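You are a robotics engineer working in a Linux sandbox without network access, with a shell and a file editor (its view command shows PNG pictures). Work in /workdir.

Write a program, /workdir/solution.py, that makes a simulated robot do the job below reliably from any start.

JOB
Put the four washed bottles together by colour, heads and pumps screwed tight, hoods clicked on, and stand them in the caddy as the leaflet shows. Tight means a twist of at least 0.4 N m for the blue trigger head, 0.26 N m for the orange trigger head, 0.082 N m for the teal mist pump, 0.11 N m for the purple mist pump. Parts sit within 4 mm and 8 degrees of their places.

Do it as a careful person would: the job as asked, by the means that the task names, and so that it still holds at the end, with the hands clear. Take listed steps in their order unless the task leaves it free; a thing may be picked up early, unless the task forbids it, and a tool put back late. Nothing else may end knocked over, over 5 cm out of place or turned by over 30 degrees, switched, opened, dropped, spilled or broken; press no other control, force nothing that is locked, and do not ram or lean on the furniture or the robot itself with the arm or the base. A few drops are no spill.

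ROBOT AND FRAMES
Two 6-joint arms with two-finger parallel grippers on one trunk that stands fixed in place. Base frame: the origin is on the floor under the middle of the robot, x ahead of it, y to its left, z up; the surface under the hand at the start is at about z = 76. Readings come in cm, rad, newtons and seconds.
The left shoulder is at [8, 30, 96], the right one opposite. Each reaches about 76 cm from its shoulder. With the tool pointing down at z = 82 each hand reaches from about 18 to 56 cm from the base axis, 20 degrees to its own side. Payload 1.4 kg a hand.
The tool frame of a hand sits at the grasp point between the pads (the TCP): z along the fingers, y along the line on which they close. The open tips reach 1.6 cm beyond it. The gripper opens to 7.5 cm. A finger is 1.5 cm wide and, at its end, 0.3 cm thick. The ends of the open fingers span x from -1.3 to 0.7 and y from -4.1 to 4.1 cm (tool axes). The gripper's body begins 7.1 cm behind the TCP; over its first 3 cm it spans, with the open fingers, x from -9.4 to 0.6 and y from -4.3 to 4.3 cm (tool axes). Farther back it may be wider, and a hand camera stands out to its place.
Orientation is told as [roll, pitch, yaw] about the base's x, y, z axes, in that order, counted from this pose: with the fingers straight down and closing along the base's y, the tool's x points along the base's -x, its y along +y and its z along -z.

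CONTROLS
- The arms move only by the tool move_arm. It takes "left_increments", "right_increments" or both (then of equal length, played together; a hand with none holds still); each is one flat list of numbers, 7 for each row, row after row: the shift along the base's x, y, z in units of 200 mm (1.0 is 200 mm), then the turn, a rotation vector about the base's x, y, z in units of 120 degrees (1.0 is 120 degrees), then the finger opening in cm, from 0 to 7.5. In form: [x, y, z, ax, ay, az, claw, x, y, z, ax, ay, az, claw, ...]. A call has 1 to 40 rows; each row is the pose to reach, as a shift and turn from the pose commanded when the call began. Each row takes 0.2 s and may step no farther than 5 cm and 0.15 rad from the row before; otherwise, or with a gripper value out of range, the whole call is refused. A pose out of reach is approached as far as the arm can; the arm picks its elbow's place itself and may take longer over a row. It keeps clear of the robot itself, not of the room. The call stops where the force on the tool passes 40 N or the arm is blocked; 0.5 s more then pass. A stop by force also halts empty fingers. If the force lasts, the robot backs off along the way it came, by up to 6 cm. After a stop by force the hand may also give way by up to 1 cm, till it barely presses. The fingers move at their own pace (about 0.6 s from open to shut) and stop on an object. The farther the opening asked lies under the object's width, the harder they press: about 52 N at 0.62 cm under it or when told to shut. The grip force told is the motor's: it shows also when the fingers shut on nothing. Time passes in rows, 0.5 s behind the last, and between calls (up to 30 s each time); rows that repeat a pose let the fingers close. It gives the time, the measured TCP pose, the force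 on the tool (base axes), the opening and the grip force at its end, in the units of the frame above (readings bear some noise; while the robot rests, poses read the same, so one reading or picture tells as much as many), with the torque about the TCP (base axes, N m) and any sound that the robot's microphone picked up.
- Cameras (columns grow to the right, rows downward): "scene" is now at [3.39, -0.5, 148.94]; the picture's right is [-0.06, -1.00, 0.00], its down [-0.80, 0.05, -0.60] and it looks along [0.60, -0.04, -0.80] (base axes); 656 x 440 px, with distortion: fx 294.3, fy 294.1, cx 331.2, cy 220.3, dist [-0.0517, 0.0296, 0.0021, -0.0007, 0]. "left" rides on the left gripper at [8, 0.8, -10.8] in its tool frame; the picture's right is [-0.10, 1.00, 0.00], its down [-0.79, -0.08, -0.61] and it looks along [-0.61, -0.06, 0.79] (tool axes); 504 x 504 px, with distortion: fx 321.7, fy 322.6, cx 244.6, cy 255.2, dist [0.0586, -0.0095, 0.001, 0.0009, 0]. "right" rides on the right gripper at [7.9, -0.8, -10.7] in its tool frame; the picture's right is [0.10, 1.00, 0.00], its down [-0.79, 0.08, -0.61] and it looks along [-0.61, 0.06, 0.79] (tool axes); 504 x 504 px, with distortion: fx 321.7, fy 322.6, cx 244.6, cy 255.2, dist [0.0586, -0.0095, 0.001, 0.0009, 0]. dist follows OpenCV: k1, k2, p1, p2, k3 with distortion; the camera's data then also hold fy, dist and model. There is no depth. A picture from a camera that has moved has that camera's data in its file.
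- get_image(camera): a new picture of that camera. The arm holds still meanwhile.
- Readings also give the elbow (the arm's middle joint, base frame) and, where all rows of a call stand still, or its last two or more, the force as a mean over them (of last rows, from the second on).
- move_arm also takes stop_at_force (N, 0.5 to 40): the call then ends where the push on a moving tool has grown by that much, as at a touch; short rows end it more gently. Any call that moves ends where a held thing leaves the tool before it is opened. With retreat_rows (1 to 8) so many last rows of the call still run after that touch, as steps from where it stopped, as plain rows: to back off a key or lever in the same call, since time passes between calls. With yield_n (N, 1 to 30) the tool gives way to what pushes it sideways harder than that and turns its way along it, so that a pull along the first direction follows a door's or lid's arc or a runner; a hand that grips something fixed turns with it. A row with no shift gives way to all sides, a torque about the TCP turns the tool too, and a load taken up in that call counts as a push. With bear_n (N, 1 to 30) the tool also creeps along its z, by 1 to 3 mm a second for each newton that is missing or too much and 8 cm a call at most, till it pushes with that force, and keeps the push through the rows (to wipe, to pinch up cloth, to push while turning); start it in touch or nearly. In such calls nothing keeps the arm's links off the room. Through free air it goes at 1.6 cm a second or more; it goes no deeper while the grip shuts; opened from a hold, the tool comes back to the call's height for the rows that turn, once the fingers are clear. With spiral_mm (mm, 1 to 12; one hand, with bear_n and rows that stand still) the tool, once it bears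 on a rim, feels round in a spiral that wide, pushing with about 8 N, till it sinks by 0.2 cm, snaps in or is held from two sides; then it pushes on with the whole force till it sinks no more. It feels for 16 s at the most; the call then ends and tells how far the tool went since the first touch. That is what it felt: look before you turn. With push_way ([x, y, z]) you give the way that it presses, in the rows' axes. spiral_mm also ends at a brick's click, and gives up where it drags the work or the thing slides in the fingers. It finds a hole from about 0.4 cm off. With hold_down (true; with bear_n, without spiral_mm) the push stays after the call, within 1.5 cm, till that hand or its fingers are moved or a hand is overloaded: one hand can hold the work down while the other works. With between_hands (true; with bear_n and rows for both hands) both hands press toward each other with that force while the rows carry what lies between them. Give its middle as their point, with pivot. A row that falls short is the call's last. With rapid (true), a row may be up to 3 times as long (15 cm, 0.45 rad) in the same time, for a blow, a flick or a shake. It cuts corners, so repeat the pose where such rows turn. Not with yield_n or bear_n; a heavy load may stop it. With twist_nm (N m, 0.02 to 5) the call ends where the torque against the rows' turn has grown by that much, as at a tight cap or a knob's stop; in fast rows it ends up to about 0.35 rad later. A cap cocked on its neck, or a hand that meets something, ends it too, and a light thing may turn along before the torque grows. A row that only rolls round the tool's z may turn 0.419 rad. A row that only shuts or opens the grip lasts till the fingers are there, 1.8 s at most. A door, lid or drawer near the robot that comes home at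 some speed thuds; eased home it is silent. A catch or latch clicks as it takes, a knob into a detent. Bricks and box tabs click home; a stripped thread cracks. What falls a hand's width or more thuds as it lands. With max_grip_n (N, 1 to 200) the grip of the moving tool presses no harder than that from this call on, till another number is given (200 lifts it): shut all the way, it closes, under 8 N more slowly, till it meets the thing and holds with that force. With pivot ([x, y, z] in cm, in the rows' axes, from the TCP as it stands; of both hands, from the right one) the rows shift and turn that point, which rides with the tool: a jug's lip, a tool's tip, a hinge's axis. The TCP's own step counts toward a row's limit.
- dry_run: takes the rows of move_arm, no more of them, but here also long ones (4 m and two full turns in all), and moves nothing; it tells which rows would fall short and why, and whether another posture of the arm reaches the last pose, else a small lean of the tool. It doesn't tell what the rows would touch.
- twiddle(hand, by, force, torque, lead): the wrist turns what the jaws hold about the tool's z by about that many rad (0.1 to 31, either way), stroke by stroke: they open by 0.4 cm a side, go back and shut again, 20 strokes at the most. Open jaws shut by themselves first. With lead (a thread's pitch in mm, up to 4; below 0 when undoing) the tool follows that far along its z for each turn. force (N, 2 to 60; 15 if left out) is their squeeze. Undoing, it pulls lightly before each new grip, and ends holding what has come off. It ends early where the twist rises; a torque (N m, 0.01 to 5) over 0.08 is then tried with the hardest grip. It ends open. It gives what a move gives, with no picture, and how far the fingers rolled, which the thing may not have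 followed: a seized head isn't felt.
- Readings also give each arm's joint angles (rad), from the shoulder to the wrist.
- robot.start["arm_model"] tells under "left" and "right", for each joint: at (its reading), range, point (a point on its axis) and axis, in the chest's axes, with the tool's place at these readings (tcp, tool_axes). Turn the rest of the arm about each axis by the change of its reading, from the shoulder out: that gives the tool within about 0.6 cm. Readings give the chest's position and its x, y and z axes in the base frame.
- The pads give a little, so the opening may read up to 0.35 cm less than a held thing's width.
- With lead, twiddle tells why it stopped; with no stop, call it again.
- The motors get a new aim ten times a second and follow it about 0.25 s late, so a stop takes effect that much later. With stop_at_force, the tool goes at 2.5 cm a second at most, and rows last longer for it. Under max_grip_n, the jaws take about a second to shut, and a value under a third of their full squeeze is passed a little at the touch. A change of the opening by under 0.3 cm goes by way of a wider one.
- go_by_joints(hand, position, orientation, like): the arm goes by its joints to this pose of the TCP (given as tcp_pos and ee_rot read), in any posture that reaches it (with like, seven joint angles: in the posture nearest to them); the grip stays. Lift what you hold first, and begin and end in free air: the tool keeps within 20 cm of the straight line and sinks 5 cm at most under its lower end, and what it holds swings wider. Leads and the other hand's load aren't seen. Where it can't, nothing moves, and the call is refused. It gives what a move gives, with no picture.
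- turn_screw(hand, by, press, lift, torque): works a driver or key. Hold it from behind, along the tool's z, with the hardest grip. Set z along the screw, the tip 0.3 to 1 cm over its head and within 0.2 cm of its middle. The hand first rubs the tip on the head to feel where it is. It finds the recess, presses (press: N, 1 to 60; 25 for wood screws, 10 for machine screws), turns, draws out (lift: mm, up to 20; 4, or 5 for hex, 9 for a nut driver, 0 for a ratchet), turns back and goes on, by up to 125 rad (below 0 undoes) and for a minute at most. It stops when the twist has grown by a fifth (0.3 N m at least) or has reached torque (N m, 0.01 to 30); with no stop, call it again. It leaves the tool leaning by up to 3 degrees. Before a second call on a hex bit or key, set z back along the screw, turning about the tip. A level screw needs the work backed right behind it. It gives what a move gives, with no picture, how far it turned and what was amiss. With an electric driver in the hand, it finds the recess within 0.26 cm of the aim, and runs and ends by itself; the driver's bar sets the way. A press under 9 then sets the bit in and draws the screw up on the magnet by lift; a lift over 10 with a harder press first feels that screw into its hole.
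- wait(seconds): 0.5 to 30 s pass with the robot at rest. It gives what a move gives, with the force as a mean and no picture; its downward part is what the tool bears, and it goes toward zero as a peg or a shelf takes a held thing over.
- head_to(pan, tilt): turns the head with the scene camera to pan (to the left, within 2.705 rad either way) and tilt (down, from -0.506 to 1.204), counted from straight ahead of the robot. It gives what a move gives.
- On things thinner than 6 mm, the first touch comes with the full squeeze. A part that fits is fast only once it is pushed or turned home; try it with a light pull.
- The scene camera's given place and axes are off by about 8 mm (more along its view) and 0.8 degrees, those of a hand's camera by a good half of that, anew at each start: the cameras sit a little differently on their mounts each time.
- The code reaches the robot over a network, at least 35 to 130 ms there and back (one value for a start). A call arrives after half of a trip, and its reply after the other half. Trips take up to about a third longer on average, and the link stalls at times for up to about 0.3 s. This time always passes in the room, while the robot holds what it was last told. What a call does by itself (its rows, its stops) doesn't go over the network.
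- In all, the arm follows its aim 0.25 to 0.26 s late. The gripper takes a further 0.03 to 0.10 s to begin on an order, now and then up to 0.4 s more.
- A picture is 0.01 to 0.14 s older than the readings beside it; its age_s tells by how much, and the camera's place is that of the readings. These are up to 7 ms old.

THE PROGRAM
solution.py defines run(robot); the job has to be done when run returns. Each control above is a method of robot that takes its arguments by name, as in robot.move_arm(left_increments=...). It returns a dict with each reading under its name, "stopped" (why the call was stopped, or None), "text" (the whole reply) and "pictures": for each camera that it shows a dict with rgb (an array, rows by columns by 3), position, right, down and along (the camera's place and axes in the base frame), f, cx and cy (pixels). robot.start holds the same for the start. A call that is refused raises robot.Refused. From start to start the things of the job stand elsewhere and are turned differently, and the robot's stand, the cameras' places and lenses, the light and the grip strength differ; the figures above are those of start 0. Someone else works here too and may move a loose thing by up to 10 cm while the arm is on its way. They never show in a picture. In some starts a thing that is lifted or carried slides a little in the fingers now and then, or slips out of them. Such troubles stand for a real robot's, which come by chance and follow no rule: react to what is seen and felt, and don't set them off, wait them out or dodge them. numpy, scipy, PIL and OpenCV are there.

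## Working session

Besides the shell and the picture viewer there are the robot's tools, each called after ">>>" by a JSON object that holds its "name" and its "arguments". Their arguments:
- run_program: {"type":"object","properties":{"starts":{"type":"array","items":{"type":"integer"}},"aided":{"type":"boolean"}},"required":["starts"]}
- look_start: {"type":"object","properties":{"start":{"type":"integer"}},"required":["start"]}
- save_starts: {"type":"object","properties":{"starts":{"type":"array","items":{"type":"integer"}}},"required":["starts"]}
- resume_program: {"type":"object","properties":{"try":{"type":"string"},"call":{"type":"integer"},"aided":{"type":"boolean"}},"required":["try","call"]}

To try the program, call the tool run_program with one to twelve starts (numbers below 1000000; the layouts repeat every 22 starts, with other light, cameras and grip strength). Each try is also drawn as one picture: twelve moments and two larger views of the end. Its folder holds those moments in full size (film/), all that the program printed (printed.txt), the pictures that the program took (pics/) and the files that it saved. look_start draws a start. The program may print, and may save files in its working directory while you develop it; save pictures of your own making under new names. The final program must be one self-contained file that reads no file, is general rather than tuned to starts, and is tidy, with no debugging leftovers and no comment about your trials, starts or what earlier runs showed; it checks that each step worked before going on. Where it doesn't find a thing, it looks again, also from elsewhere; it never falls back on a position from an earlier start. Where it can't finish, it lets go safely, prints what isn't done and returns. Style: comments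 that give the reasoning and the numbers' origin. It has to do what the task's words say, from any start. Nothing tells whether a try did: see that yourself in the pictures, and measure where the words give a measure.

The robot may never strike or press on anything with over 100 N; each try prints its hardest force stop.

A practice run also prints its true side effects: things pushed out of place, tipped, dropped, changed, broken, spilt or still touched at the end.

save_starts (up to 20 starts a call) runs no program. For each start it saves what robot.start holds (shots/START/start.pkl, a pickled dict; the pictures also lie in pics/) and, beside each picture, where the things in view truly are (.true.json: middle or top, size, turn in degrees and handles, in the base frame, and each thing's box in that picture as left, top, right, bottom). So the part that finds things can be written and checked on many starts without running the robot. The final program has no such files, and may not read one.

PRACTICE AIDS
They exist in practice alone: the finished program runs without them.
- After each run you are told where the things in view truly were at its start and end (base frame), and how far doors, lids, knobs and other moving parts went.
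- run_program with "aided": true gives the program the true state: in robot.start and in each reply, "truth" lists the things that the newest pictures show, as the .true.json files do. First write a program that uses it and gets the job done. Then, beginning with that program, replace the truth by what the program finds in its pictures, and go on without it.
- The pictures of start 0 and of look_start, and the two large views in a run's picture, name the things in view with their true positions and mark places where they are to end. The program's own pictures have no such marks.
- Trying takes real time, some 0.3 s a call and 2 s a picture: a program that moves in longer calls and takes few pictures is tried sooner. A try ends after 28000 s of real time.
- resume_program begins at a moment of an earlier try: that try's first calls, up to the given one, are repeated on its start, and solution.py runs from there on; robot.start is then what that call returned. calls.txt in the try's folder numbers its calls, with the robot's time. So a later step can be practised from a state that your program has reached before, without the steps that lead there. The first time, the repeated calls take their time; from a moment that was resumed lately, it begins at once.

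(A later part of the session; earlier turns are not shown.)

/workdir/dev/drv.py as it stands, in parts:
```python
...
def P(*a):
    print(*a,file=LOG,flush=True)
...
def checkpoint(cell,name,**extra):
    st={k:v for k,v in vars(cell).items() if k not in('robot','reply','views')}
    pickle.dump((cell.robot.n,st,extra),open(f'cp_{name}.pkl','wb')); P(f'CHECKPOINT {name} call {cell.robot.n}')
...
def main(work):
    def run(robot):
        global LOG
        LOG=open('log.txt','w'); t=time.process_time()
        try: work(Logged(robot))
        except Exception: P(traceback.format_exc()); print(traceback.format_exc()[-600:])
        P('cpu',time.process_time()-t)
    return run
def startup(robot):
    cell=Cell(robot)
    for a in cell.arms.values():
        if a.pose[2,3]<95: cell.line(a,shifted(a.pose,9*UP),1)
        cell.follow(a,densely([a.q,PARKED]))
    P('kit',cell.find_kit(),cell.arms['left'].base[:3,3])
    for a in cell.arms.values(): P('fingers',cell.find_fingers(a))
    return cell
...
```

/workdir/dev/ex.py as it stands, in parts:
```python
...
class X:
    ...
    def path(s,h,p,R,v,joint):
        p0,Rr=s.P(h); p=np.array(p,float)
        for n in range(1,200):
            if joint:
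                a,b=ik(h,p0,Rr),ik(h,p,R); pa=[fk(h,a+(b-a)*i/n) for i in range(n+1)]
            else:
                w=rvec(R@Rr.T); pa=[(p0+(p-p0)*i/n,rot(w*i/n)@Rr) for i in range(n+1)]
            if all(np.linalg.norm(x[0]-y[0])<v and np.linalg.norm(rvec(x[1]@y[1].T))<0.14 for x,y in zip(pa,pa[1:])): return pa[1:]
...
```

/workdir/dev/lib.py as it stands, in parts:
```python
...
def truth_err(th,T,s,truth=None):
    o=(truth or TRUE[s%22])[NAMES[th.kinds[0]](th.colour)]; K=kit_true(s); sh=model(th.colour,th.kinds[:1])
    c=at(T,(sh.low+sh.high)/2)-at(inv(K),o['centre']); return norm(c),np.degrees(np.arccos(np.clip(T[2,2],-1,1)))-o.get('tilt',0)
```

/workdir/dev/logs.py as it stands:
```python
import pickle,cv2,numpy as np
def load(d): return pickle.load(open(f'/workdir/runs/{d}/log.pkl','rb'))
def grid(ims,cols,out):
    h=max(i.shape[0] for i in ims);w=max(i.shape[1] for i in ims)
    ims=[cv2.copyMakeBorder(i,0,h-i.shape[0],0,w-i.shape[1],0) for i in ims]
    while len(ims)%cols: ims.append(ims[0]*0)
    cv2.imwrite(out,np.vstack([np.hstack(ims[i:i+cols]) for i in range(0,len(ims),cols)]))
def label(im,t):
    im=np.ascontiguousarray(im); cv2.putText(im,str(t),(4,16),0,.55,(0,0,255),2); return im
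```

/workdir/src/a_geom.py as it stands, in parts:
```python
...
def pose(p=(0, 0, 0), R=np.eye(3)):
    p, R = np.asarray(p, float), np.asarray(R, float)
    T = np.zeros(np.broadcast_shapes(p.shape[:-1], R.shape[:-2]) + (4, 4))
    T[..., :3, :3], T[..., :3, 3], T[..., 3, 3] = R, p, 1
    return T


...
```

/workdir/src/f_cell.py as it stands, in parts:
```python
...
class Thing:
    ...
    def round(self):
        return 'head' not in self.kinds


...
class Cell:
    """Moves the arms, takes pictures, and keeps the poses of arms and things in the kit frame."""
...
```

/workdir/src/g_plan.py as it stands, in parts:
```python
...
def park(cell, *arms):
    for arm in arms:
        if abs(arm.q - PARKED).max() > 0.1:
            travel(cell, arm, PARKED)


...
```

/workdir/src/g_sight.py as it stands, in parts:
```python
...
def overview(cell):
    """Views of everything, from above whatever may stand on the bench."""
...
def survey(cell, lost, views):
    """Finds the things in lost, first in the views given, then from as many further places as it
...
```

```bash
cd /workdir; cat dev/drv.py dev/lib.py dev/lg.sh solution.py; for r in 013 014 015 016 017; do echo "=== $r"; cat runs/${r}_start15/solution.py; done
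```

```text
# development driver: logging, overlays, checkpoints
import lib
from lib import *
import traceback,contextlib
LOG=None
def P(*a):
    print(*a,file=LOG,flush=True)
class Logged:
    def __init__(s,robot,n=0): s.r=robot; s.start=robot.start; s.Refused=robot.Refused; s.n=n; s.truth={}; s.keep(robot.start); s.npic=0
    def keep(s,r):
        for o in r.get('truth') or []: s.truth[o['name']]=o
    def __getattr__(s,name):
        f=getattr(s.r,name)
        def call(**k):
            s.n+=1; r=f(**k); s.keep(r)
            if name=='get_image': s.npic+=1; P(f' #{s.n} pic {k["camera"]}'); return r
            hs=[h for h in SIDE if h+'_increments' in k or k.get('hand')==h]
            o={a:b for a,b in k.items() if 'incr' not in a}
            ex=[l for l in r['text'].split('\n') if not l.startswith(('left_','right_','chest','head pan','t:','left joints','right joints'))]
            P(f" #{s.n} t{r.get('t')} {name if name!='move_arm' else ''}",*[f"{h[0]} n{len(k.get(h+'_increments',[]))//7} p{r[h+'_tcp_pos']} F{r[h+'_ft_force']} T{r[h+'_torque']} o{r[h+'_opening']}/{r[h+'_grip_force']}" for h in hs],o or '',ex or '', 'STOP '+r['stopped'] if r.get('stopped') else '')
            return r
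        return call
NF=[0]
def note(self,what,*args):
    if what=='text': return P('  ',*args)
    thing,views,fit=args
    NF[0]+=1; T=fit.move@thing.pose
    st=step_between(thing.pose,T,thing.middle)
    P(f'  fit{NF[0]} {thing} n{fit.count} sup{fit.support:.2f} d{st[:3]} r{(st[3:]/DEG).round(1)} -> {T[:3,3]} ax{T[:3,2]}')
    ims=[]
    for v in views[:4]:
        uv,d=v.project(thing.middle[None]); w=float(np.clip(v.f/d[0]*(np.ptp(thing.shape.corners[:,2])+4),60,400)); sc=400/w
        im=overlay(v,[(thing.shape,T)],sc,(uv[0,0]-w/2,uv[0,1]-w/2,w,w),px=4)
        ims.append(label(im,f'{NF[0]} #{self.robot.n} {thing} {fit.support:.2f}'))
    os.makedirs('fits',exist_ok=True); grid(ims,len(ims),f'fits/{NF[0]:03d}.jpg')
Cell.note=note
def checkpoint(cell,name,**extra):
    st={k:v for k,v in vars(cell).items() if k not in('robot','reply','views')}
    pickle.dump((cell.robot.n,st,extra),open(f'cp_{name}.pkl','wb')); P(f'CHECKPOINT {name} call {cell.robot.n}')
def restore(robot,run,name):
    n,st,extra=pickle.load(open(f'/workdir/runs/{run}/cp_{name}.pkl','rb'))
    robot.n=n; cell=Cell(robot); vars(cell).update(st); cell.read(robot.start if 'left_opening' in robot.start else extra['reply']); return cell,extra
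def main(work):
    def run(robot):
        global LOG
        LOG=open('log.txt','w'); t=time.process_time()
        try: work(Logged(robot))
        except Exception: P(traceback.format_exc()); print(traceback.format_exc()[-600:])
        P('cpu',time.process_time()-t)
    return run
def startup(robot):
    cell=Cell(robot)
    for a in cell.arms.values():
        if a.pose[2,3]<95: cell.line(a,shifted(a.pose,9*UP),1)
        cell.follow(a,densely([a.q,PARKED]))
    P('kit',cell.find_kit(),cell.arms['left'].base[:3,3])
    for a in cell.arms.values(): P('fingers',cell.find_fingers(a))
    return cell
def from_truth(cell):
    tr=cell.robot.truth; c=tr['purple mist pump']['centre']; K=pose([round((c[0]+4-44.5)/5)*5+44.5,round((c[1]+27)/5)*5,0]); cell.K=K
    for c in CLOSURE:
        for k in ('body',CLOSURE[c])+(('hood',) if CLOSURE[c]=='pump' else ()):
            t=Thing(c,k); o=tr[NAMES[k](c)]; cell.things.append(t)
            if o.get('tilt',9)<2: t.pose=upright_pose(o,k,K)
def tru(cell,*things):
    for c,k in things:
        o=cell.robot.truth[NAMES[k](c)]; P('   TRUE',c,k,at(inv(cell.K),o['centre']),'yaw',o['yaw'],'tilt',o['tilt'],o['foot_top_z'])
# loads src/*.py into one namespace (as the final file will be)
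import os
os.environ.setdefault('OPENBLAS_NUM_THREADS','1')
import glob,pickle,time,sys
for _f in sorted(glob.glob('/workdir/src/*.py')): exec(compile(open(_f).read(),_f,'exec'),globals())
from logs import load,grid,label
np.set_printoptions(precision=2,suppress=True,linewidth=170)
def overlay(v,parts,sc=1,crop=None,blockers=(),col=(0,255,0),px=3,im=None,gain=True):
    if im is None:
        g=min(2.2,200/np.percentile(v.rgb,97)) if gain else 1
        im=cv2.resize(np.clip(v.rgb[...,::-1]*max(g,1),0,255).astype(np.uint8),None,fx=sc,fy=sc,interpolation=cv2.INTER_CUBIC)
    if parts:
        t=Trace(v,parts,np.zeros(3),list(blockers),px)
        for u in t.uv: cv2.circle(im,tuple(np.round(((u+.5)*sc-.5)*4).astype(int)),2 if sc<2 else 4,col,-1,cv2.LINE_AA,2)
    if crop is not None:
        x,y,w,h=[int(c*sc) for c in crop]; im=cv2.copyMakeBorder(im,2000,2000,2000,2000,0)[2000+y:2000+y+h,2000+x:2000+x+w].copy()
    return im
KITXY={}
for s in range(22):
    import json
    for c in ('scene','left','right'):
        for o in json.load(open(f'/workdir/shots/{s}/pics/000_{c}.true.json'))['things']:
            KITXY.setdefault(s,{})[o['name']]=o
TRUE=KITXY
def kit_true(s):
    c=TRUE[s%22]['purple mist pump']['centre']; return pose([round((c[0]+4-44.5)/5)*5+44.5,round((c[1]+27)/5)*5,0])
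def ortho(v,K,origin,du,dv,w,h,res=10):
    u,t=np.meshgrid(np.arange(int(w*res))/res,np.arange(int(h*res))/res)
    P=np.array(origin)+u[...,None]*np.array(du)+t[...,None]*np.array(dv)
    uv,_=v.project(carry(K,P.reshape(-1,3)))
    return cv2.remap(v.rgb,uv.reshape(u.shape+(2,)).astype(np.float32),None,cv2.INTER_CUBIC)
def toolpose(s,h): return pose(s[h+'_tcp_pos'],Rotation.from_euler('xyz',s[h+'_ee_rot']).as_matrix())@TOOL_DOWN
def thing_pose(o):
    return pose(o['centre'])@spin(2,o['yaw']*DEG)
def regviews(name,s,pick=lambda l:True):
    L=load(name); out,mounts=pickle.load(open(f'/workdir/runs/{name}/reg.pkl','rb')); K=kit_true(s); R=[]
    for i,l in enumerate(L):
        if i not in out or not pick(l): continue
        v=View(l['pic'],out[i][0]); v.i,v.log,v.tool,v.name=i,l,out[i][1],name
        if l['cam']!='scene':
            I=inv(mounts[l['cam']]); v.robot=[(x,A,.15) for x,A in fingers(I,l['state'][l['cam']+'_opening'])]+[(PALM,I,.3),(Shape([Solid(box((-9,1),(-12,12),(-9,-6.3)))]),I,0)]
        v.truth={o['name']:{**o,'centre':at(inv(K),o['centre'])} for o in list(TRUE[s%22].values())+list(l.get('truth') or []) if 'centre' in o}
        R.append(v)
    return R
NAMES={'body':lambda c:f"{c} {'sprayer' if c in('blue','orange') else 'mister'} body",'head':lambda c:f'{c} trigger head','pump':lambda c:f'{c} mist pump','hood':lambda c:f'{c} spray hood'}
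def upright_pose(o,kind,K):
    c=at(inv(K),o['centre']); z=o['foot_top_z'][0]
    if kind in('body','hood'): return pose([c[0],c[1],ground(c) if z<76.8 else z])
    if kind=='pump': return pose([c[0],c[1],o['foot_top_z'][1]-3.2])
    T=pose([c[0],c[1],o['foot_top_z'][1]-5.3])@spin(2,np.pi+o['yaw']*DEG); return T@pose([-.6,0,0])
class FakeRobot:
    def __init__(s,start): s.start=pickle.load(open(f'/workdir/shots/{start}/start.pkl','rb'))
def fake_cell(s):
    cell=Cell(FakeRobot(s)); K=kit_true(s); cell.arms={h:Arm(h,inv(K)) for h in SIDE}; cell.read(cell.reply)
    for a in cell.arms.values(): a.q=PARKED.copy(); a.locate()
    for t in cell.things:
        o=TRUE[s%22][NAMES[t.kinds[0]](t.colour)]
        if o.get('tilt',9)<2: t.pose=upright_pose(o,t.kinds[0],K)
    return cell
def getthing(cell,c,k): return [t for t in cell.things if t.colour==c and t.kinds[0]==k][0]
def desc(p,T):
    if p is None: return None
    f=lambda A:f"tilt{np.degrees(np.arccos(-A[2,2])):.0f} az{np.degrees(np.arctan2(A[1,2],A[0,2])):.0f} p{A[:3,3].round(1)} lw{leeway(p.arm.posture(A)):.2f}"
    return f"{p.arm.hand} {p.what} m{p.merit:.1f} op+{p.opening-p.width:.1f} z{p.tool[2,3]:.1f} | {f(T@p.tool)}"+(f" -> {f(p.goal@p.tool)}" if p.goal is not None else '')
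def load_survey(run):
    views,truth=pickle.load(open(f'/workdir/runs/{run}/views.pkl','rb'))
    for v in views: v.tones=v.tones.astype(np.float32); v.rgb=v.rgb.astype(np.float32)
    return views,truth
def truth_err(th,T,s,truth=None):
    o=(truth or TRUE[s%22])[NAMES[th.kinds[0]](th.colour)]; K=kit_true(s); sh=model(th.colour,th.kinds[:1])
    c=at(T,(sh.low+sh.high)/2)-at(inv(K),o['centre']); return norm(c),np.degrees(np.arccos(np.clip(T[2,2],-1,1)))-o.get('tilt',0)
#!/bin/bash
# short view of a run's log
grep -vE "^ #[0-9]+ (pic|t[0-9.]+  [lr] n[0-9]+ .*/[0-9.]+( \{'[a-z_]+': [0-9.]+\})? *$)" /workdir/runs/$1/log.txt | cut -c1-${2:-220}
import sys
sys.path.insert(0,'/workdir/dev')
from drv import *
def work(robot):
    cell=startup(robot); R,L=cell.arms['right'],cell.arms['left']; s=int(os.getcwd().split('start')[1])
    views=[]; hv,sv=Cell.hand_view,Cell.scene_view
    Cell.hand_view=lambda *a:(views.append(hv(*a)),P('view',views[-1].pose[:3,3]),views[-1])[2]; Cell.scene_view=lambda *a:(views.append(sv(*a)),views[-1])[1]
    survey(cell,cell.things)
    P('RESULT',len(views),[(str(t),None if t.pose is None else np.round(truth_err(t,t.pose,s),1).tolist()) for t in cell.things])
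    for t in cell.things:
        if t.kinds==('hood',) and t.pose is not None and t.pose[2,2]<.5:
            for k in range(3): look_at(cell,[R],carry(t.pose,t.shape.corners),16,views[5:],[t])
    park(cell,R,L)
    for v in views: v.cache={}; v.tones=v.tones.astype(np.float16); v.rgb=v.rgb.round().astype(np.uint8)
    pickle.dump((views,robot.truth),open('views.pkl','wb')); checkpoint(cell,'surveyed',reply=cell.reply)
run=main(work)
=== 013
import sys
sys.path.insert(0,'/workdir/dev')
from drv import *
def transfer(cell,thing,goal,**k):
    p=find_transfer(cell,thing,goal,**k); P('PLAN',thing,desc(p,thing.pose)); take(cell,thing,p); return p
def work(robot):
    cell=startup(robot); from_truth(cell); R,L=cell.arms['right'],cell.arms['left']
    for a,y in ((R,-25),(L,25)):
        travel(cell,a,inverse(a.hand,pose([33,y,103])@spin(2,-.4*SIDE[a.hand])@spin(1,-.7)@TOOL_DOWN)); cell.hand_view(a); park(cell,a)
    b,pu,ho=(getthing(cell,'teal',k) for k in('body','pump','hood'))
    st=pose([-9,-8,MAT_TOP])
    p=transfer(cell,b,Goal(turned(st),3)); a=p.arm
    T=bring(cell,a,p.goal,3); creep(cell,a,shifted(T,.5*UP)); cell.settle(a,shifted(T,.5*UP)); P('before touch',b.pose[:3,3]); touch_down(cell,a,3); P('after touch',b.pose[:3,3],b.pose[:3,2])
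    let_go(cell,a,p.opening); see_resting(cell,a,b,cell.hand_view(a)); tru(cell,('teal','body'))
    if a is L: park(cell,L)
    checkpoint(cell,'body',reply=cell.reply)
    G=lib.Grasps; lib.Grasps=lambda s,n,h:G(s,n,h,(0,0))
    p=transfer(cell,pu,Goal(turned(b.pose@pose([0,0,8.1])),8.4)); lib.Grasps=G; a=p.arm
    T=bring(cell,a,inv(b.pose)@p.goal,8.4,b)
    creep(cell,a,shifted(T,5*UP)); cell.settle(a,shifted(T,5*UP)); creep(cell,a,shifted(T,1.4*UP));
    v=cell.hand_view(a); see_held(cell,a,v); cell.settle(a,shifted(T,1.4*UP)); tru(cell,('teal','body'),('teal','pump'))
    creep(cell,a,shifted(T,.3*UP)); touch_down(cell,a,4); P('pump z',pu.pose[:3,3]-b.pose[:3,3],'roll',a.q[5]); cell.hand_view(a); tru(cell,('teal','body'),('teal','pump'))
    checkpoint(cell,'pump',reply=cell.reply)
run=main(work)
=== 014
import sys
sys.path.insert(0,'/workdir/dev')
from drv import *
def turn(cell,a,by,speed=1,**k):
    th=a.held; n=int(abs(by)/.05)+2
    Ts=th.pose@spin(2,-np.linspace(0,by,n)[1:])@inv(a.grip)
    return cell.follow(a,a.posture(Ts),speed,**k)
def work(robot):
    cell,ex=restore(robot,'013_start15','pump'); R,L=cell.arms['right'],cell.arms['left']
    b,pu,ho=(getthing(cell,'teal',k) for k in('body','pump','hood')); a=R
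    def st(): tru(cell,('teal','body'),('teal','pump'))
    P('roll',a.q[5]); turn(cell,a,1.9-a.q[5],bear_n=8); st(); P('z',pu.pose[2,3]-b.pose[2,3])
    T=a.pose; cell.line(a,shifted(T,UP)); st(); turn(cell,a,-3.7); st()
    cell.line(a,pose(T[:3,3]+.3*UP,a.pose[:3,:3])); touch_down(cell,a,4); st()
    turn(cell,a,3.0,bear_n=8); st(); P('z',pu.pose[2,3]-b.pose[2,3])
    T=a.pose; cell.line(a,shifted(T,UP)); turn(cell,a,-3.0)
    cell.line(a,pose(T[:3,3]+.3*UP,a.pose[:3,:3])); touch_down(cell,a,4); st()
    checkpoint(cell,'near',reply=cell.reply)
    for f in (8,8,8,8,8,15,15,22,22,30,30):
        turn(cell,a,.33,.6,bear_n=f); st()
run=main(work)
=== 015
import sys
sys.path.insert(0,'/workdir/dev')
from drv import *
def both(cell,tag=''):
    s=''
    for a in cell.arms.values():
        ax=cell.arms['right'].held.pose[:3,2]; s+=f" {a.hand[0]}: Tax {a.torque@ax:.2f} F{a.force} q5 {a.q[5]/DEG:.1f}"
    tr=cell.robot.truth; s+=f" yaws {tr['teal mister body']['yaw']} {tr['teal mist pump']['yaw']} rel {(tr['teal mister body']['yaw']-tr['teal mist pump']['yaw'])%360}"
    P('  B',tag,s)
def work(robot):
    cell,ex=restore(robot,'014_start15','near'); R,L=cell.arms['right'],cell.arms['left']
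    b,pu,ho=(getthing(cell,'teal',k) for k in('body','pump','hood')); a=R
    b.kinds+=('pump',); cell.things.remove(pu); a.held=b; a.grip=a.grip@pose([0,0,-7.85]); a.locate()
    cell.line(a,shifted(a.pose,3*UP)); see_held(cell,a,cell.hand_view(a))
    T,tool,width=find_meeting(cell,a)
    travel(cell,a,a.posture(T@inv(a.grip)))
    cell.jaws(L,min(7.5,width+3)); travel(cell,L,L.posture(backed(b.pose@tool,6)))
    v=cell.hand_view(L); seen=b.pose.copy()
    refit(cell,b,[v],spread(.4,1.5)+L.doubt(L.q,b.middle),3); G=b.pose@tool
    cell.line(L,backed(G,2)); cell.line(L,G); cell.settle(L,G); cell.jaws(L,0); a.locate()
    for c in ('scene','right','left'): cell.picture(c)
    both(cell); checkpoint(cell,'met',reply=cell.reply)
    for k in range(26):
        turn(cell,a,.09,.5); both(cell)
    cell.picture('right')
run=main(work)
=== 016
import sys
sys.path.insert(0,'/workdir/dev')
from drv import *
def both(cell,a,c,tag=''):
    s=''; ax=a.held.pose[:3,2]
    for x in cell.arms.values(): s+=f" {x.hand[0]}: Tax {x.torque@ax:.2f} F{x.force} q5 {x.q[5]/DEG:.1f}"
    tr=cell.robot.truth; y1,y2=tr[NAMES['body'](c)]['yaw'],tr[NAMES[CLOSURE[c]](c)]['yaw']; s+=f" yaws {y1} {y2} rel {(y1-y2)%360}"
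    P('  B',tag,s)
def transfer(cell,thing,goal,**k):
    p=find_transfer(cell,thing,goal,**k); P('PLAN',thing,desc(p,thing.pose)); take(cell,thing,p); return p
def setdown(cell,a,goal,drop,opening):
    T=bring(cell,a,goal,drop); cell.settle(a,shifted(T,(drop-.4)*UP)); creep(cell,a,shifted(T,.5*UP)); touch_down(cell,a,3); th=a.held; P('down',th.pose[:3,3],th.pose[:3,2])
    let_go(cell,a,opening); see_resting(cell,a,th,cell.hand_view(a))
def work(robot):
    cell,ex=restore(robot,'015_start15','met'); R,L=cell.arms['right'],cell.arms['left']
    b,ho=(getthing(cell,'teal',k) for k in('body','hood')); a=R
    cell.jaws(L,0,25)
    P(turn(cell,a,2.3,.7,twist_nm=.2)); both(cell,a,'teal')
    for k in range(4): turn(cell,a,.04); both(cell,a,'teal')
    cell.jaws(L,6.8); cell.line(L,backed(L.pose,7)); park(cell,L)
    g=Goal(turned(pose([-9,-8,MAT_TOP])),3); pl,m=find_places(a,inv(a.grip)[None],np.array([4.]),np.array([2.3]),g,surroundings(cell,a))
    setdown(cell,a,g.poses[pl[0]],3,4.); tru(cell,('teal','body'),('teal','pump'))
    checkpoint(cell,'tight',reply=cell.reply)
    p=transfer(cell,ho,Goal(turned(b.pose@pose([0,0,HOOD_SEAT])),2.8),lean=(0,0)); a=p.arm
    T=bring(cell,a,inv(b.pose)@p.goal,2.8,b); creep(cell,a,shifted(T,1.*UP)); cell.settle(a,shifted(T,1.*UP))
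    for f in (3,6,10,15,20,25):
        touch_down(cell,a,f); P('hood z',ho.pose[:3,3]-b.pose[:3,3]); tru(cell,('teal','hood'))
    let_go(cell,a,p.opening); b.kinds+=('hood',); cell.things.remove(ho); see_resting(cell,a,b,cell.hand_view(a)); tru(cell,('teal','body'),('teal','pump'),('teal','hood'))
    checkpoint(cell,'hood',reply=cell.reply)
    p=find_transfer(cell,b,Goal(turned(pose([0,2.8,77.1])),4.1)); P('PLAN',desc(p,b.pose))
    if p.arm is L: park(cell,R)
    take(cell,b,p); a=p.arm; setdown(cell,a,p.goal,4.1,p.opening); tru(cell,('teal','body'),('teal','pump'),('teal','hood'))
    park(cell,L,R); checkpoint(cell,'teal',reply=cell.reply)
    b,he=(getthing(cell,'blue',k) for k in('body','head'))
    p=transfer(cell,b,Goal(turned(pose([-10,-8,MAT_TOP])),3)); a=p.arm; setdown(cell,a,p.goal,3,p.opening); tru(cell,('blue','body'))
    if a is L: park(cell,L)
    checkpoint(cell,'bluebody',reply=cell.reply)
    p=transfer(cell,he,Goal(turned(b.pose@pose([0,0,10.7])),11)); a=p.arm
    T=bring(cell,a,inv(b.pose)@p.goal,11,b); P('est',he.pose[:3,2:].T); tru(cell,('blue','body'),('blue','head'))
    creep(cell,a,shifted(T,7*UP)); cell.settle(a,shifted(T,7*UP)); creep(cell,a,shifted(T,1.6*UP));
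    v=cell.hand_view(a); see_held(cell,a,v); cell.settle(a,shifted(T,1.6*UP)); tru(cell,('blue','body'),('blue','head'))
    creep(cell,a,shifted(T,.5*UP)); touch_down(cell,a,4); P('head z',he.pose[:3,3]-b.pose[:3,3],'roll',a.q[5]); tru(cell,('blue','body'),('blue','head'))
    checkpoint(cell,'head',reply=cell.reply)
    let_go(cell,a,p.opening); see_resting(cell,a,he,cell.hand_view(a)); tru(cell,('blue','body'),('blue','head'))
    checkpoint(cell,'headloose',reply=cell.reply)
run=main(work)
=== 017
import sys
sys.path.insert(0,'/workdir/dev')
from drv import *
def both(cell,a,c,tag=''):
    s=''; ax=a.held.pose[:3,2]
    for x in cell.arms.values(): s+=f" {x.hand[0]}: Tax {x.torque@ax:.2f} F{x.force} q5 {x.q[5]/DEG:.1f}"
    tr=cell.robot.truth; y1,y2=tr[NAMES['body'](c)]['yaw'],tr[NAMES[CLOSURE[c]](c)]['yaw']; s+=f" yaws {y1} {y2} rel {(y1-y2)%360}"
    P('  B',tag,s)
def setdown(cell,a,goal,drop,opening):
    T=bring(cell,a,goal,drop); cell.settle(a,shifted(T,(drop-.4)*UP)); creep(cell,a,shifted(T,.5*UP)); touch_down(cell,a,3); th=a.held; P('down',th.pose[:3,3],th.pose[:3,2])
    let_go(cell,a,opening); see_resting(cell,a,th,cell.hand_view(a))
def work(robot):
    cell,ex=restore(robot,'016_start15','headloose'); R,L=cell.arms['right'],cell.arms['left']
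    b,he=(getthing(cell,'blue',k) for k in('body','head')); a=R
    def st(): tru(cell,('blue','body'),('blue','head'))
    see_resting(cell,a,b,cell.hand_view(a))
    p=find_picks(a,he.shape,he.pose,[[2*UP]],FIXTURES+cell.loose(he),Grasps(he.shape,3000,['shroud'],(0,0)))[0]; P(desc(p,he.pose))
    reach_for(cell,he,p); grasp(cell,he,p); see_held(cell,a,cell.hand_view(a)); st()
    turn(cell,a,-1.85-a.q[5]); st(); touch_down(cell,a,5); P('z',he.pose[2,3])
    turn(cell,a,1.85-a.q[5],bear_n=6); st(); P('z',he.pose[2,3])
    cell.line(a,shifted(a.pose,3*UP)); v=cell.hand_view(a); st()
    see_resting(cell,a,b,v)
    b.pose=he.pose@pose([0,0,-10.6]); refit(cell,b,[v],spread(.2,1.5))
    b.kinds+=('head',); cell.things.remove(he); a.held=b; a.grip=a.grip@pose([0,0,-SEAT['head']]); a.locate()
    T,tool,width=find_meeting(cell,a)
    travel(cell,a,a.posture(T@inv(a.grip)))
    cell.jaws(L,min(7.5,width+3)); travel(cell,L,L.posture(backed(b.pose@tool,6)))
    v=cell.hand_view(L)
    refit(cell,b,[v],spread(.4,1.5)+L.doubt(L.q,b.middle),3); G=b.pose@tool
    cell.line(L,backed(G,2)); cell.line(L,G); cell.settle(L,G); cell.jaws(L,0,35); a.locate()
    for c in ('scene','right','left'): cell.picture(c)
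    both(cell,a,'blue'); checkpoint(cell,'met',reply=cell.reply)
    for s in range(4):
        q=a.q[5]
        for k in range(8):
            stop=turn(cell,a,.3,.7,twist_nm=.25); both(cell,a,'blue')
            if stop: break
        if stop: break
        cell.jaws(L,7.5); turn(cell,a,q-a.q[5]); cell.jaws(L,0,35)
    for k in range(8): turn(cell,a,.04); both(cell,a,'blue')
    cell.jaws(L,7.5); cell.line(L,backed(L.pose,7)); refit(cell,b,[cell.hand_view(L)],spread(.4,1.5)); a.locate(); park(cell,L)
    g=Goal(turned(pose([-9,-8,MAT_TOP])),2); pl,m=find_places(a,inv(a.grip)[None],np.array([4.]),np.array([2.3]),g,surroundings(cell,a))
    setdown(cell,a,g.poses[pl[0]],2,4.); st()
    checkpoint(cell,'tight',reply=cell.reply)
    p=find_transfer(cell,b,Goal(pose([0,10.2,CADDY_FLOOR])@spin(2,np.pi/2),4.1)); P('PLAN',desc(p,b.pose))
    if p.arm is L: park(cell,R)
    take(cell,b,p); a=p.arm; setdown(cell,a,p.goal,4.1,p.opening); park(cell,L,R); cell.picture('scene'); st()
run=main(work)
```

```bash
cd /workdir; cat > solution.py <<'EOF'
import sys
sys.path.insert(0,'/workdir/dev')
from drv import *
def work(robot):
    cell=startup(robot); R,L=cell.arms['right'],cell.arms['left']; s=int(os.getcwd().split('start')[1])
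    views=[]; hv,sv=Cell.hand_view,Cell.scene_view
    Cell.hand_view=lambda *a:(views.append(hv(*a)),P('view',views[-1].pose[:3,3]),views[-1])[2]; Cell.scene_view=lambda *a:(views.append(sv(*a)),views[-1])[1]
    survey(cell,cell.things,overview(cell))
    P('RESULT',len(views),[(str(t),None if t.pose is None else np.round(truth_err(t,t.pose,s,robot.truth),1).tolist()) for t in cell.things])
    park(cell,R,L)
    for v in views: v.cache={}; v.tones=v.tones.astype(np.float16); v.rgb=v.rgb.round().astype(np.uint8); v.__dict__.pop('tints',None)
    pickle.dump((views,robot.truth),open('views.pkl','wb')); checkpoint(cell,'surveyed',reply=cell.reply)
run=main(work)
EOF
df -h /workdir | tail -1; du -sh runs
```

```text
/dev/vda        252G  2.3G   79G   3% /
819M	runs
```

>>> {"name": "run_program", "arguments": {"starts": [0,1,2,3,4,5,6], "aided": true}}

```text
start 0: the program ran to its end; ended at 38 s after 18 calls; force stops 0; side effects: none; picture: runs/020_start0/film.png
truly, at the start (base frame, cm): blue sprayer body middle [42.0, 21.7, 82.4], turned -70.0 degrees; teal mister body middle [34.8, 6.4, 81.0], turned -31.0 degrees; purple mister body middle [41.7, 35.1, 81.0], turned -114.0 degrees; orange sprayer body middle [49.7, 36.5, 82.4], turned 51.0 degrees; blue trigger head middle [55.4, -20.0, 84.7], turned 0.0 degrees; orange trigger head middle [58.9, -29.9, 78.1], turned 24.0 degrees; teal mist pump middle [45.5, -20.0, 82.6], turned -90.0 degrees; purple mist pump middle [45.5, -27.0, 82.6], turned -90.0 degrees; teal spray hood middle [35.6, -13.3, 77.8], turned 3.0 degrees; purple spray hood middle [33.3, -23.3, 77.8], turned 51.0 degrees; left bench drawer middle [49.8, 23.0, 63.3], slid to 0.0 (shut 0.0, open 31.0); right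 bench drawer middle [49.8, -39.0, 63.3], slid to 0.0 (shut 0.0, open 31.0); brown work mat middle [47.5, 0.0, 81.3], turned -90.0 degrees; bottle caddy middle [49.5, 0.0, 78.4], turned -90.0 degrees; bottle leaflet middle [73.5, -15.0, 89.3], turned -90.0 degrees; sponge middle [70.0, 53.0, 77.6]
truly, at the end (base frame, cm): blue sprayer body middle [42.0, 21.7, 82.4], turned -70.0 degrees; teal mister body middle [34.8, 6.4, 81.0], turned -31.0 degrees; purple mister body middle [41.7, 35.1, 81.0], turned -114.0 degrees; orange sprayer body middle [49.7, 36.5, 82.4], turned 51.0 degrees; blue trigger head middle [55.4, -20.0, 84.7], turned 0.0 degrees; orange trigger head middle [58.9, -29.9, 78.1], turned 24.0 degrees; teal mist pump middle [45.5, -20.0, 82.6], turned -90.0 degrees; purple mist pump middle [45.5, -27.0, 82.6], turned -90.0 degrees; teal spray hood middle [35.6, -13.3, 77.8], turned 3.0 degrees; purple spray hood middle [33.3, -23.3, 77.8], turned 51.0 degrees; blue gym shorts middle [50.7, 72.9, 79.5], its own corners (two of the hem, then the upper outer ends) [[51.9, 77.2, 76.1], [40.2, 76.5, 76.1], [39.0, 65.6, 76.5], [53.6, 63.1, 76.2]], the middle of its top edge [43.3, 70.3, 76.2], 18% lying open
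truly, parts that move: left bench drawer slides from 0 (shut) to 310 (open) mm: 0 at the start, 0 to 0 on the way, 0 at the end; right bench drawer slides from 0 (shut) to 310 (open) mm: 0 at the start, 0 to 0 on the way, 0 at the end

start 1: the program ran to its end; ended at 42 s after 16 calls; force stops 0; side effects: none; picture: runs/020_start1/film.png
truly, at the start (base frame, cm): blue sprayer body middle [52.9, 12.9, 82.4], turned -35.0 degrees; teal mister body middle [60.9, 7.1, 81.0], turned 124.0 degrees; purple mister body middle [60.3, -1.1, 81.0], turned -74.0 degrees; orange sprayer body middle [37.2, -1.2, 82.4], turned 164.0 degrees; blue trigger head middle [52.1, -35.9, 79.0], turned 92.0 degrees; orange trigger head middle [54.5, -55.5, 82.5], turned -90.0 degrees; teal mist pump middle [45.5, -35.0, 82.6], turned -90.0 degrees; purple mist pump middle [45.5, -42.0, 82.6], turned -90.0 degrees; teal spray hood middle [41.4, -30.8, 77.8], turned 85.0 degrees; purple spray hood middle [34.4, -40.0, 77.8], turned 83.0 degrees; blue gym shorts middle [50.7, 57.9, 79.5], its own corners (two of the hem, then the upper outer ends) [[51.9, 62.2, 76.1], [40.3, 61.5, 76.1], [39.1, 50.6, 76.5], [53.7, 48.1, 76.2]], the middle of its top edge [43.3, 55.3, 76.2], 18% lying open
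truly, at the end (base frame, cm): blue sprayer body middle [52.9, 12.9, 82.4], turned -35.0 degrees; teal mister body middle [60.9, 7.1, 81.0], turned 124.0 degrees; purple mister body middle [60.3, -1.1, 81.0], turned -74.0 degrees; orange sprayer body middle [37.2, -1.2, 82.4], turned 164.0 degrees; blue trigger head middle [52.1, -35.9, 79.0], turned 92.0 degrees; orange trigger head middle [54.5, -55.5, 82.5], turned -90.0 degrees; teal mist pump middle [45.5, -35.0, 82.6], turned -90.0 degrees; purple mist pump middle [45.5, -42.0, 82.6], turned -90.0 degrees; teal spray hood middle [41.4, -30.8, 77.8], turned 85.0 degrees; purple spray hood middle [34.4, -40.0, 77.8], turned 83.0 degrees; blue gym shorts middle [50.7, 57.9, 79.5], its own corners (two of the hem, then the upper outer ends) [[51.9, 62.2, 76.1], [40.3, 61.5, 76.1], [39.1, 50.6, 76.5], [53.7, 48.1, 76.2]], the middle of its top edge [43.3, 55.3, 76.2], 18% lying open
truly, parts that move: left bench drawer slides from 0 (shut) to 310 (open) mm: 0 at the start, 0 to 0 on the way, 0 at the end; right bench drawer slides from 0 (shut) to 310 (open) mm: 0 at the start, 0 to 0 on the way, 0 at the end

start 2: the program ran to its end; ended at 40 s after 16 calls; force stops 0; side effects: none; picture: runs/020_start2/film.png
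truly, at the start (base frame, cm): blue sprayer body middle [54.4, 29.4, 82.4], turned -47.0 degrees; teal mister body middle [63.4, 2.7, 77.8], turned -95.0 degrees; purple mister body middle [28.0, 7.1, 81.0], turned -159.0 degrees; orange sprayer body middle [45.1, 15.2, 82.4], turned -109.0 degrees; blue trigger head middle [54.3, -20.6, 78.8], turned 171.0 degrees; orange trigger head middle [52.1, -34.2, 79.3], turned -77.0 degrees; teal mist pump middle [40.5, -25.0, 82.6], turned -90.0 degrees; purple mist pump middle [40.5, -32.0, 82.6], turned -90.0 degrees; teal spray hood middle [25.8, -27.4, 77.2], turned -159.0 degrees; purple spray hood middle [33.5, -33.2, 77.8], turned 128.0 degrees; blue gym shorts middle [45.7, 67.9, 79.5], its own corners (two of the hem, then the upper outer ends) [[46.9, 72.2, 76.1], [35.3, 71.5, 76.1], [34.1, 60.6, 76.5], [48.7, 58.1, 76.2]], the middle of its top edge [38.3, 65.3, 76.2], 18% lying open; sponge middle [65.0, 48.0, 77.6]; right bench drawer middle [44.8, -44.0, 63.3], slid to 0.0 (shut 0.0, open 31.0)
truly, at the end (base frame, cm): blue sprayer body middle [54.4, 29.4, 82.4], turned -47.0 degrees; teal mister body middle [63.4, 2.7, 77.8], turned -95.0 degrees; purple mister body middle [28.0, 7.1, 81.0], turned -159.0 degrees; orange sprayer body middle [45.1, 15.2, 82.4], turned -109.0 degrees; blue trigger head middle [54.3, -20.6, 78.8], turned 171.0 degrees; orange trigger head middle [52.1, -34.2, 79.3], turned -77.0 degrees; teal mist pump middle [40.5, -25.0, 82.6], turned -90.0 degrees; purple mist pump middle [40.5, -32.0, 82.6], turned -90.0 degrees; teal spray hood middle [25.8, -27.4, 77.2], turned -159.0 degrees; purple spray hood middle [33.5, -33.2, 77.8], turned 128.0 degrees; blue gym shorts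 middle [45.7, 67.9, 79.5], its own corners (two of the hem, then the upper outer ends) [[46.9, 72.2, 76.1], [35.3, 71.5, 76.1], [34.1, 60.6, 76.5], [48.7, 58.1, 76.2]], the middle of its top edge [38.3, 65.3, 76.2], 18% lying open
truly, parts that move: right bench drawer slides from 0 (shut) to 310 (open) mm: 0 at the start, 0 to 0 on the way, 0 at the end; left bench drawer slides from 0 (shut) to 310 (open) mm: 0 at the start, 0 to 0 on the way, 0 at the end

start 3: the program ran to its end; ended at 41 s after 19 calls; force stops 0; side effects: none; picture: runs/020_start3/film.png
truly, at the start (base frame, cm): blue sprayer body middle [57.2, 5.3, 82.4], turned -50.0 degrees; teal mister body middle [35.9, -16.3, 81.0], turned -129.0 degrees; purple mister body middle [29.9, 8.3, 81.0], turned -41.0 degrees; orange sprayer body middle [28.2, -3.4, 82.4], turned 130.0 degrees; blue trigger head middle [50.4, -30.0, 84.7], turned 0.0 degrees; orange trigger head middle [53.0, -39.5, 78.2], turned 34.0 degrees; teal mist pump middle [40.5, -30.0, 82.6], turned -90.0 degrees; purple mist pump middle [40.5, -37.0, 82.6], turned -90.0 degrees; teal spray hood middle [31.0, -27.0, 77.8], turned -179.0 degrees; purple spray hood middle [35.0, -34.7, 77.8], turned -111.0 degrees; brown work mat middle [42.5, -10.0, 81.3], turned -90.0 degrees; bottle caddy middle [44.5, -10.0, 78.4], turned -90.0 degrees; bottle leaflet middle [68.5, -25.0, 89.3], turned -90.0 degrees; sponge middle [65.0, 43.0, 77.6]; left bench drawer middle [44.8, 13.0, 63.3], slid to 0.0 (shut 0.0, open 31.0); right bench drawer middle [44.8, -49.0, 63.3], slid to 0.0 (shut 0.0, open 31.0)
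truly, at the end (base frame, cm): blue sprayer body middle [57.2, 5.3, 82.4], turned -50.0 degrees; teal mister body middle [35.9, -16.3, 81.0], turned -129.0 degrees; purple mister body middle [29.9, 8.3, 81.0], turned -41.0 degrees; orange sprayer body middle [28.2, -3.4, 82.4], turned 130.0 degrees; blue trigger head middle [50.4, -30.0, 84.7], turned 0.0 degrees; orange trigger head middle [53.0, -39.5, 78.2], turned 34.0 degrees; teal mist pump middle [40.5, -30.0, 82.6], turned -90.0 degrees; purple mist pump middle [40.5, -37.0, 82.6], turned -90.0 degrees; teal spray hood middle [31.0, -27.0, 77.8], turned -179.0 degrees; purple spray hood middle [35.0, -34.7, 77.8], turned -111.0 degrees; blue gym shorts middle [45.7, 62.9, 79.5], its own corners (two of the hem, then the upper outer ends) [[46.9, 67.2, 76.1], [35.2, 66.5, 76.1], [34.0, 55.6, 76.5], [48.6, 53.1, 76.2]], the middle of its top edge [38.3, 60.3, 76.2], 18% lying open
truly, parts that move: left bench drawer slides from 0 (shut) to 310 (open) mm: 0 at the start, 0 to 0 on the way, 0 at the end; right bench drawer slides from 0 (shut) to 310 (open) mm: 0 at the start, 0 to 0 on the way, 0 at the end

start 4: the program ran to its end; ended at 41 s after 19 calls; force stops 0; side effects: none; picture: runs/020_start4/film.png
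truly, at the start (base frame, cm): blue sprayer body middle [55.8, 32.8, 82.4], turned -160.0 degrees; teal mister body middle [42.0, 21.3, 81.0], turned -98.0 degrees; purple mister body middle [36.3, 13.6, 81.0], turned 83.0 degrees; orange sprayer body middle [59.7, 23.6, 82.4], turned 25.0 degrees; blue trigger head middle [55.4, -25.0, 84.7], turned 0.0 degrees; orange trigger head middle [70.7, -51.1, 78.8], turned -23.0 degrees; teal mist pump middle [45.5, -25.0, 82.6], turned -90.0 degrees; purple mist pump middle [45.5, -32.0, 82.6], turned -90.0 degrees; teal spray hood middle [30.2, -17.4, 77.1], turned -94.0 degrees; purple spray hood middle [37.2, -33.5, 77.8], turned -55.0 degrees; brown work mat middle [47.5, -5.0, 81.3], turned -90.0 degrees; bottle caddy middle [49.5, -5.0, 78.4], turned -90.0 degrees; left bench drawer middle [49.8, 18.0, 63.3], slid to 0.0 (shut 0.0, open 31.0); right bench drawer middle [49.8, -44.0, 63.3], slid to 0.0 (shut 0.0, open 31.0); bottle leaflet middle [73.5, -20.0, 89.3], turned -90.0 degrees; sponge middle [70.0, 48.0, 77.6]
truly, at the end (base frame, cm): blue sprayer body middle [55.8, 32.8, 82.4], turned -160.0 degrees; teal mister body middle [42.0, 21.3, 81.0], turned -98.0 degrees; purple mister body middle [36.3, 13.6, 81.0], turned 83.0 degrees; orange sprayer body middle [59.7, 23.6, 82.4], turned 25.0 degrees; blue trigger head middle [55.4, -25.0, 84.7], turned 0.0 degrees; orange trigger head middle [70.7, -51.1, 78.8], turned -23.0 degrees; teal mist pump middle [45.5, -25.0, 82.6], turned -90.0 degrees; purple mist pump middle [45.5, -32.0, 82.6], turned -90.0 degrees; teal spray hood middle [30.2, -17.4, 77.1], turned -94.0 degrees; purple spray hood middle [37.2, -33.5, 77.8], turned -55.0 degrees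; blue gym shorts middle [50.7, 67.9, 79.5], its own corners (two of the hem, then the upper outer ends) [[51.9, 72.2, 76.1], [40.2, 71.5, 76.1], [39.0, 60.6, 76.5], [53.6, 58.1, 76.2]], the middle of its top edge [43.3, 65.3, 76.2], 18% lying open
truly, parts that move: left bench drawer slides from 0 (shut) to 310 (open) mm: 0 at the start, 0 to 0 on the way, 0 at the end; right bench drawer slides from 0 (shut) to 310 (open) mm: 0 at the start, 0 to 0 on the way, 0 at the end

start 5: the program ran to its end; ended at 52 s after 19 calls; force stops 0; side effects: none; picture: runs/020_start5/film.png
truly, at the start (base frame, cm): blue sprayer body middle [35.9, 3.1, 82.4], turned -50.0 degrees; teal mister body middle [45.6, 15.4, 81.0], turned -90.0 degrees; purple mister body middle [47.6, 38.3, 80.4], turned 108.0 degrees; orange sprayer body middle [73.7, 16.8, 78.5], turned 79.0 degrees; blue trigger head middle [53.2, -28.9, 79.0], turned -144.0 degrees; orange trigger head middle [55.4, -37.0, 84.7], turned 0.0 degrees; teal mist pump middle [45.5, -25.0, 82.6], turned -90.0 degrees; purple mist pump middle [45.5, -32.0, 82.6], turned -90.0 degrees; teal spray hood middle [41.1, -17.1, 77.8], turned -73.0 degrees; purple spray hood middle [37.2, -32.6, 77.8], turned 26.0 degrees; blue gym shorts middle [50.7, 67.9, 79.5], its own corners (two of the hem, then the upper outer ends) [[51.9, 72.2, 76.1], [40.3, 71.5, 76.1], [39.1, 60.6, 76.5], [53.7, 58.1, 76.2]], the middle of its top edge [43.3, 65.3, 76.2], 18% lying open; right bench drawer middle [49.8, -44.0, 63.3], slid to 0.0 (shut 0.0, open 31.0)
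truly, at the end (base frame, cm): blue sprayer body middle [35.9, 3.1, 82.4], turned -50.0 degrees; teal mister body middle [45.6, 15.4, 81.0], turned -90.0 degrees; purple mister body middle [47.6, 38.3, 80.4], turned 108.0 degrees; orange sprayer body middle [73.7, 16.8, 78.5], turned 79.0 degrees; blue trigger head middle [53.2, -28.9, 79.0], turned -144.0 degrees; orange trigger head middle [55.4, -37.0, 84.7], turned 0.0 degrees; teal mist pump middle [45.5, -25.0, 82.6], turned -90.0 degrees; purple mist pump middle [45.5, -32.0, 82.6], turned -90.0 degrees; teal spray hood middle [41.1, -17.1, 77.8], turned -73.0 degrees; purple spray hood middle [37.2, -32.6, 77.8], turned 26.0 degrees; blue gym shorts middle [50.7, 67.9, 79.5], its own corners (two of the hem, then the upper outer ends) [[51.9, 72.2, 76.1], [40.3, 71.5, 76.1], [39.1, 60.6, 76.5], [53.7, 58.1, 76.2]], the middle of its top edge [43.3, 65.3, 76.2], 18% lying open
truly, parts that move: right bench drawer slides from 0 (shut) to 310 (open) mm: 0 at the start, 0 to 0 on the way, 0 at the end; left bench drawer slides from 0 (shut) to 310 (open) mm: 0 at the start, 0 to 0 on the way, 0 at the end

start 6: the program ran to its end; ended at 41 s after 17 calls; force stops 0; side effects: none; picture: runs/020_start6/film.png
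truly, at the start (base frame, cm): blue sprayer body middle [58.9, 12.7, 82.4], turned -79.0 degrees; teal mister body middle [33.6, 2.7, 81.0], turned 139.0 degrees; purple mister body middle [45.5, 16.3, 81.0], turned 38.0 degrees; orange sprayer body middle [45.5, 26.3, 82.4], turned -165.0 degrees; blue trigger head middle [52.7, -32.9, 79.0], turned -80.0 degrees; orange trigger head middle [52.4, -42.8, 79.0], turned 173.0 degrees; teal mist pump middle [45.5, -30.0, 82.6], turned -90.0 degrees; purple mist pump middle [45.5, -37.0, 82.6], turned -90.0 degrees; teal spray hood middle [39.6, -30.0, 77.8], turned 87.0 degrees; purple spray hood middle [30.4, -34.8, 77.2], turned -90.0 degrees; bottle caddy middle [49.5, -10.0, 78.4], turned -90.0 degrees; brown work mat middle [47.5, -10.0, 81.3], turned -90.0 degrees; left bench drawer middle [49.8, 13.0, 63.3], slid to 0.0 (shut 0.0, open 31.0)
truly, at the end (base frame, cm): blue sprayer body middle [58.9, 12.7, 82.4], turned -79.0 degrees; teal mister body middle [33.6, 2.7, 81.0], turned 139.0 degrees; purple mister body middle [45.5, 16.3, 81.0], turned 38.0 degrees; orange sprayer body middle [45.5, 26.3, 82.4], turned -165.0 degrees; blue trigger head middle [52.7, -32.9, 79.0], turned -80.0 degrees; orange trigger head middle [52.4, -42.8, 79.0], turned 173.0 degrees; teal mist pump middle [45.5, -30.0, 82.6], turned -90.0 degrees; purple mist pump middle [45.5, -37.0, 82.6], turned -90.0 degrees; teal spray hood middle [39.6, -30.0, 77.8], turned 87.0 degrees; purple spray hood middle [30.4, -34.8, 77.2], turned -90.0 degrees; blue gym shorts middle [50.7, 62.9, 79.5], its own corners (two of the hem, then the upper outer ends) [[51.9, 67.2, 76.1], [40.3, 66.5, 76.1], [39.1, 55.6, 76.5], [53.7, 53.1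, 76.2]], the middle of its top edge [43.3, 60.3, 76.2], 18% lying open
truly, parts that move: left bench drawer slides from 0 (shut) to 310 (open) mm: 0 at the start, 0 to 0 on the way, 0 at the end; right bench drawer slides from 0 (shut) to 310 (open) mm: 0 at the start, 0 to 0 on the way, 0 at the end
```

```bash
cd /workdir; for s in 0 1 2 3 4 5 6; do grep -E "RESULT|cpu|Trace" runs/020_start$s/log.txt | cut -c1-420; done; cat > dev/brief.py <<'EOF'
EOF
```

```text
RESULT 5 [('teal body', [0.2, 0.3]), ('teal pump', [0.2, 0.3]), ('teal hood', [0.2, 1.1]), ('purple body', [0.3, 0.3]), ('purple pump', [0.1, 0.9]), ('purple hood', [0.2, 0.3]), ('blue body', [0.3, 0.5]), ('blue head', [0.1, 0.8]), ('orange body', [0.1, 0.5]), ('orange head', [0.2, 0.1])]
cpu 8.679713382
RESULT 5 [('teal body', [0.1, 0.6]), ('teal pump', [0.1, 0.1]), ('teal hood', [0.2, 1.3]), ('purple body', [0.2, 0.8]), ('purple pump', [0.2, 0.1]), ('purple hood', [0.1, 0.4]), ('blue body', [0.2, 1.0]), ('blue head', [0.4, -0.2]), ('orange body', [0.2, 2.4]), ('orange head', [0.0, 0.0])]
cpu 15.772345567999999
RESULT 5 [('teal body', [0.2, -0.6]), ('teal pump', [0.1, 0.8]), ('teal hood', [0.1, 1.3]), ('purple body', [0.2, 0.6]), ('purple pump', [0.1, 0.5]), ('purple hood', [0.1, 0.6]), ('blue body', [0.2, 0.4]), ('blue head', [0.2, 1.1]), ('orange body', [0.2, 1.0]), ('orange head', [0.1, 2.1])]
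cpu 12.774912157000001
RESULT 5 [('teal body', [0.1, 0.7]), ('teal pump', [0.1, 0.4]), ('teal hood', [0.1, 0.6]), ('purple body', [0.2, 1.2]), ('purple pump', [0.1, 0.9]), ('purple hood', [0.1, 0.5]), ('blue body', [0.2, 0.8]), ('blue head', [0.1, 0.6]), ('orange body', [0.2, 0.8]), ('orange head', [0.1, -0.2])]
cpu 9.076262515
RESULT 5 [('teal body', [0.2, 0.6]), ('teal pump', [0.1, 0.2]), ('teal hood', [0.2, -2.5]), ('purple body', [0.2, 1.1]), ('purple pump', [0.2, 0.4]), ('purple hood', [0.1, 0.7]), ('blue body', [0.2, 0.9]), ('blue head', [0.0, 0.3]), ('orange body', [0.2, 0.4]), ('orange head', [0.2, 0.3])]
cpu 8.85578666
RESULT 6 [('teal body', [0.2, 0.2]), ('teal pump', [0.1, 0.5]), ('teal hood', [0.1, 0.4]), ('purple body', [0.2, 0.7]), ('purple pump', [0.1, 1.1]), ('purple hood', [0.2, 0.6]), ('blue body', [0.3, 0.8]), ('blue head', [0.2, -0.1]), ('orange body', [0.1, 0.6]), ('orange head', [0.1, 0.8])]
cpu 15.778531222999998
RESULT 5 [('teal body', [0.2, 0.4]), ('teal pump', [0.2, 0.5]), ('teal hood', [0.2, 1.3]), ('purple body', [0.2, 0.2]), ('purple pump', [0.2, 0.5]), ('purple hood', [0.2, 0.5]), ('blue body', [0.2, 0.6]), ('blue head', [0.5, 3.4]), ('orange body', [0.3, 0.4]), ('orange head', [0.1, -0.4])]
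cpu 11.266182142
```

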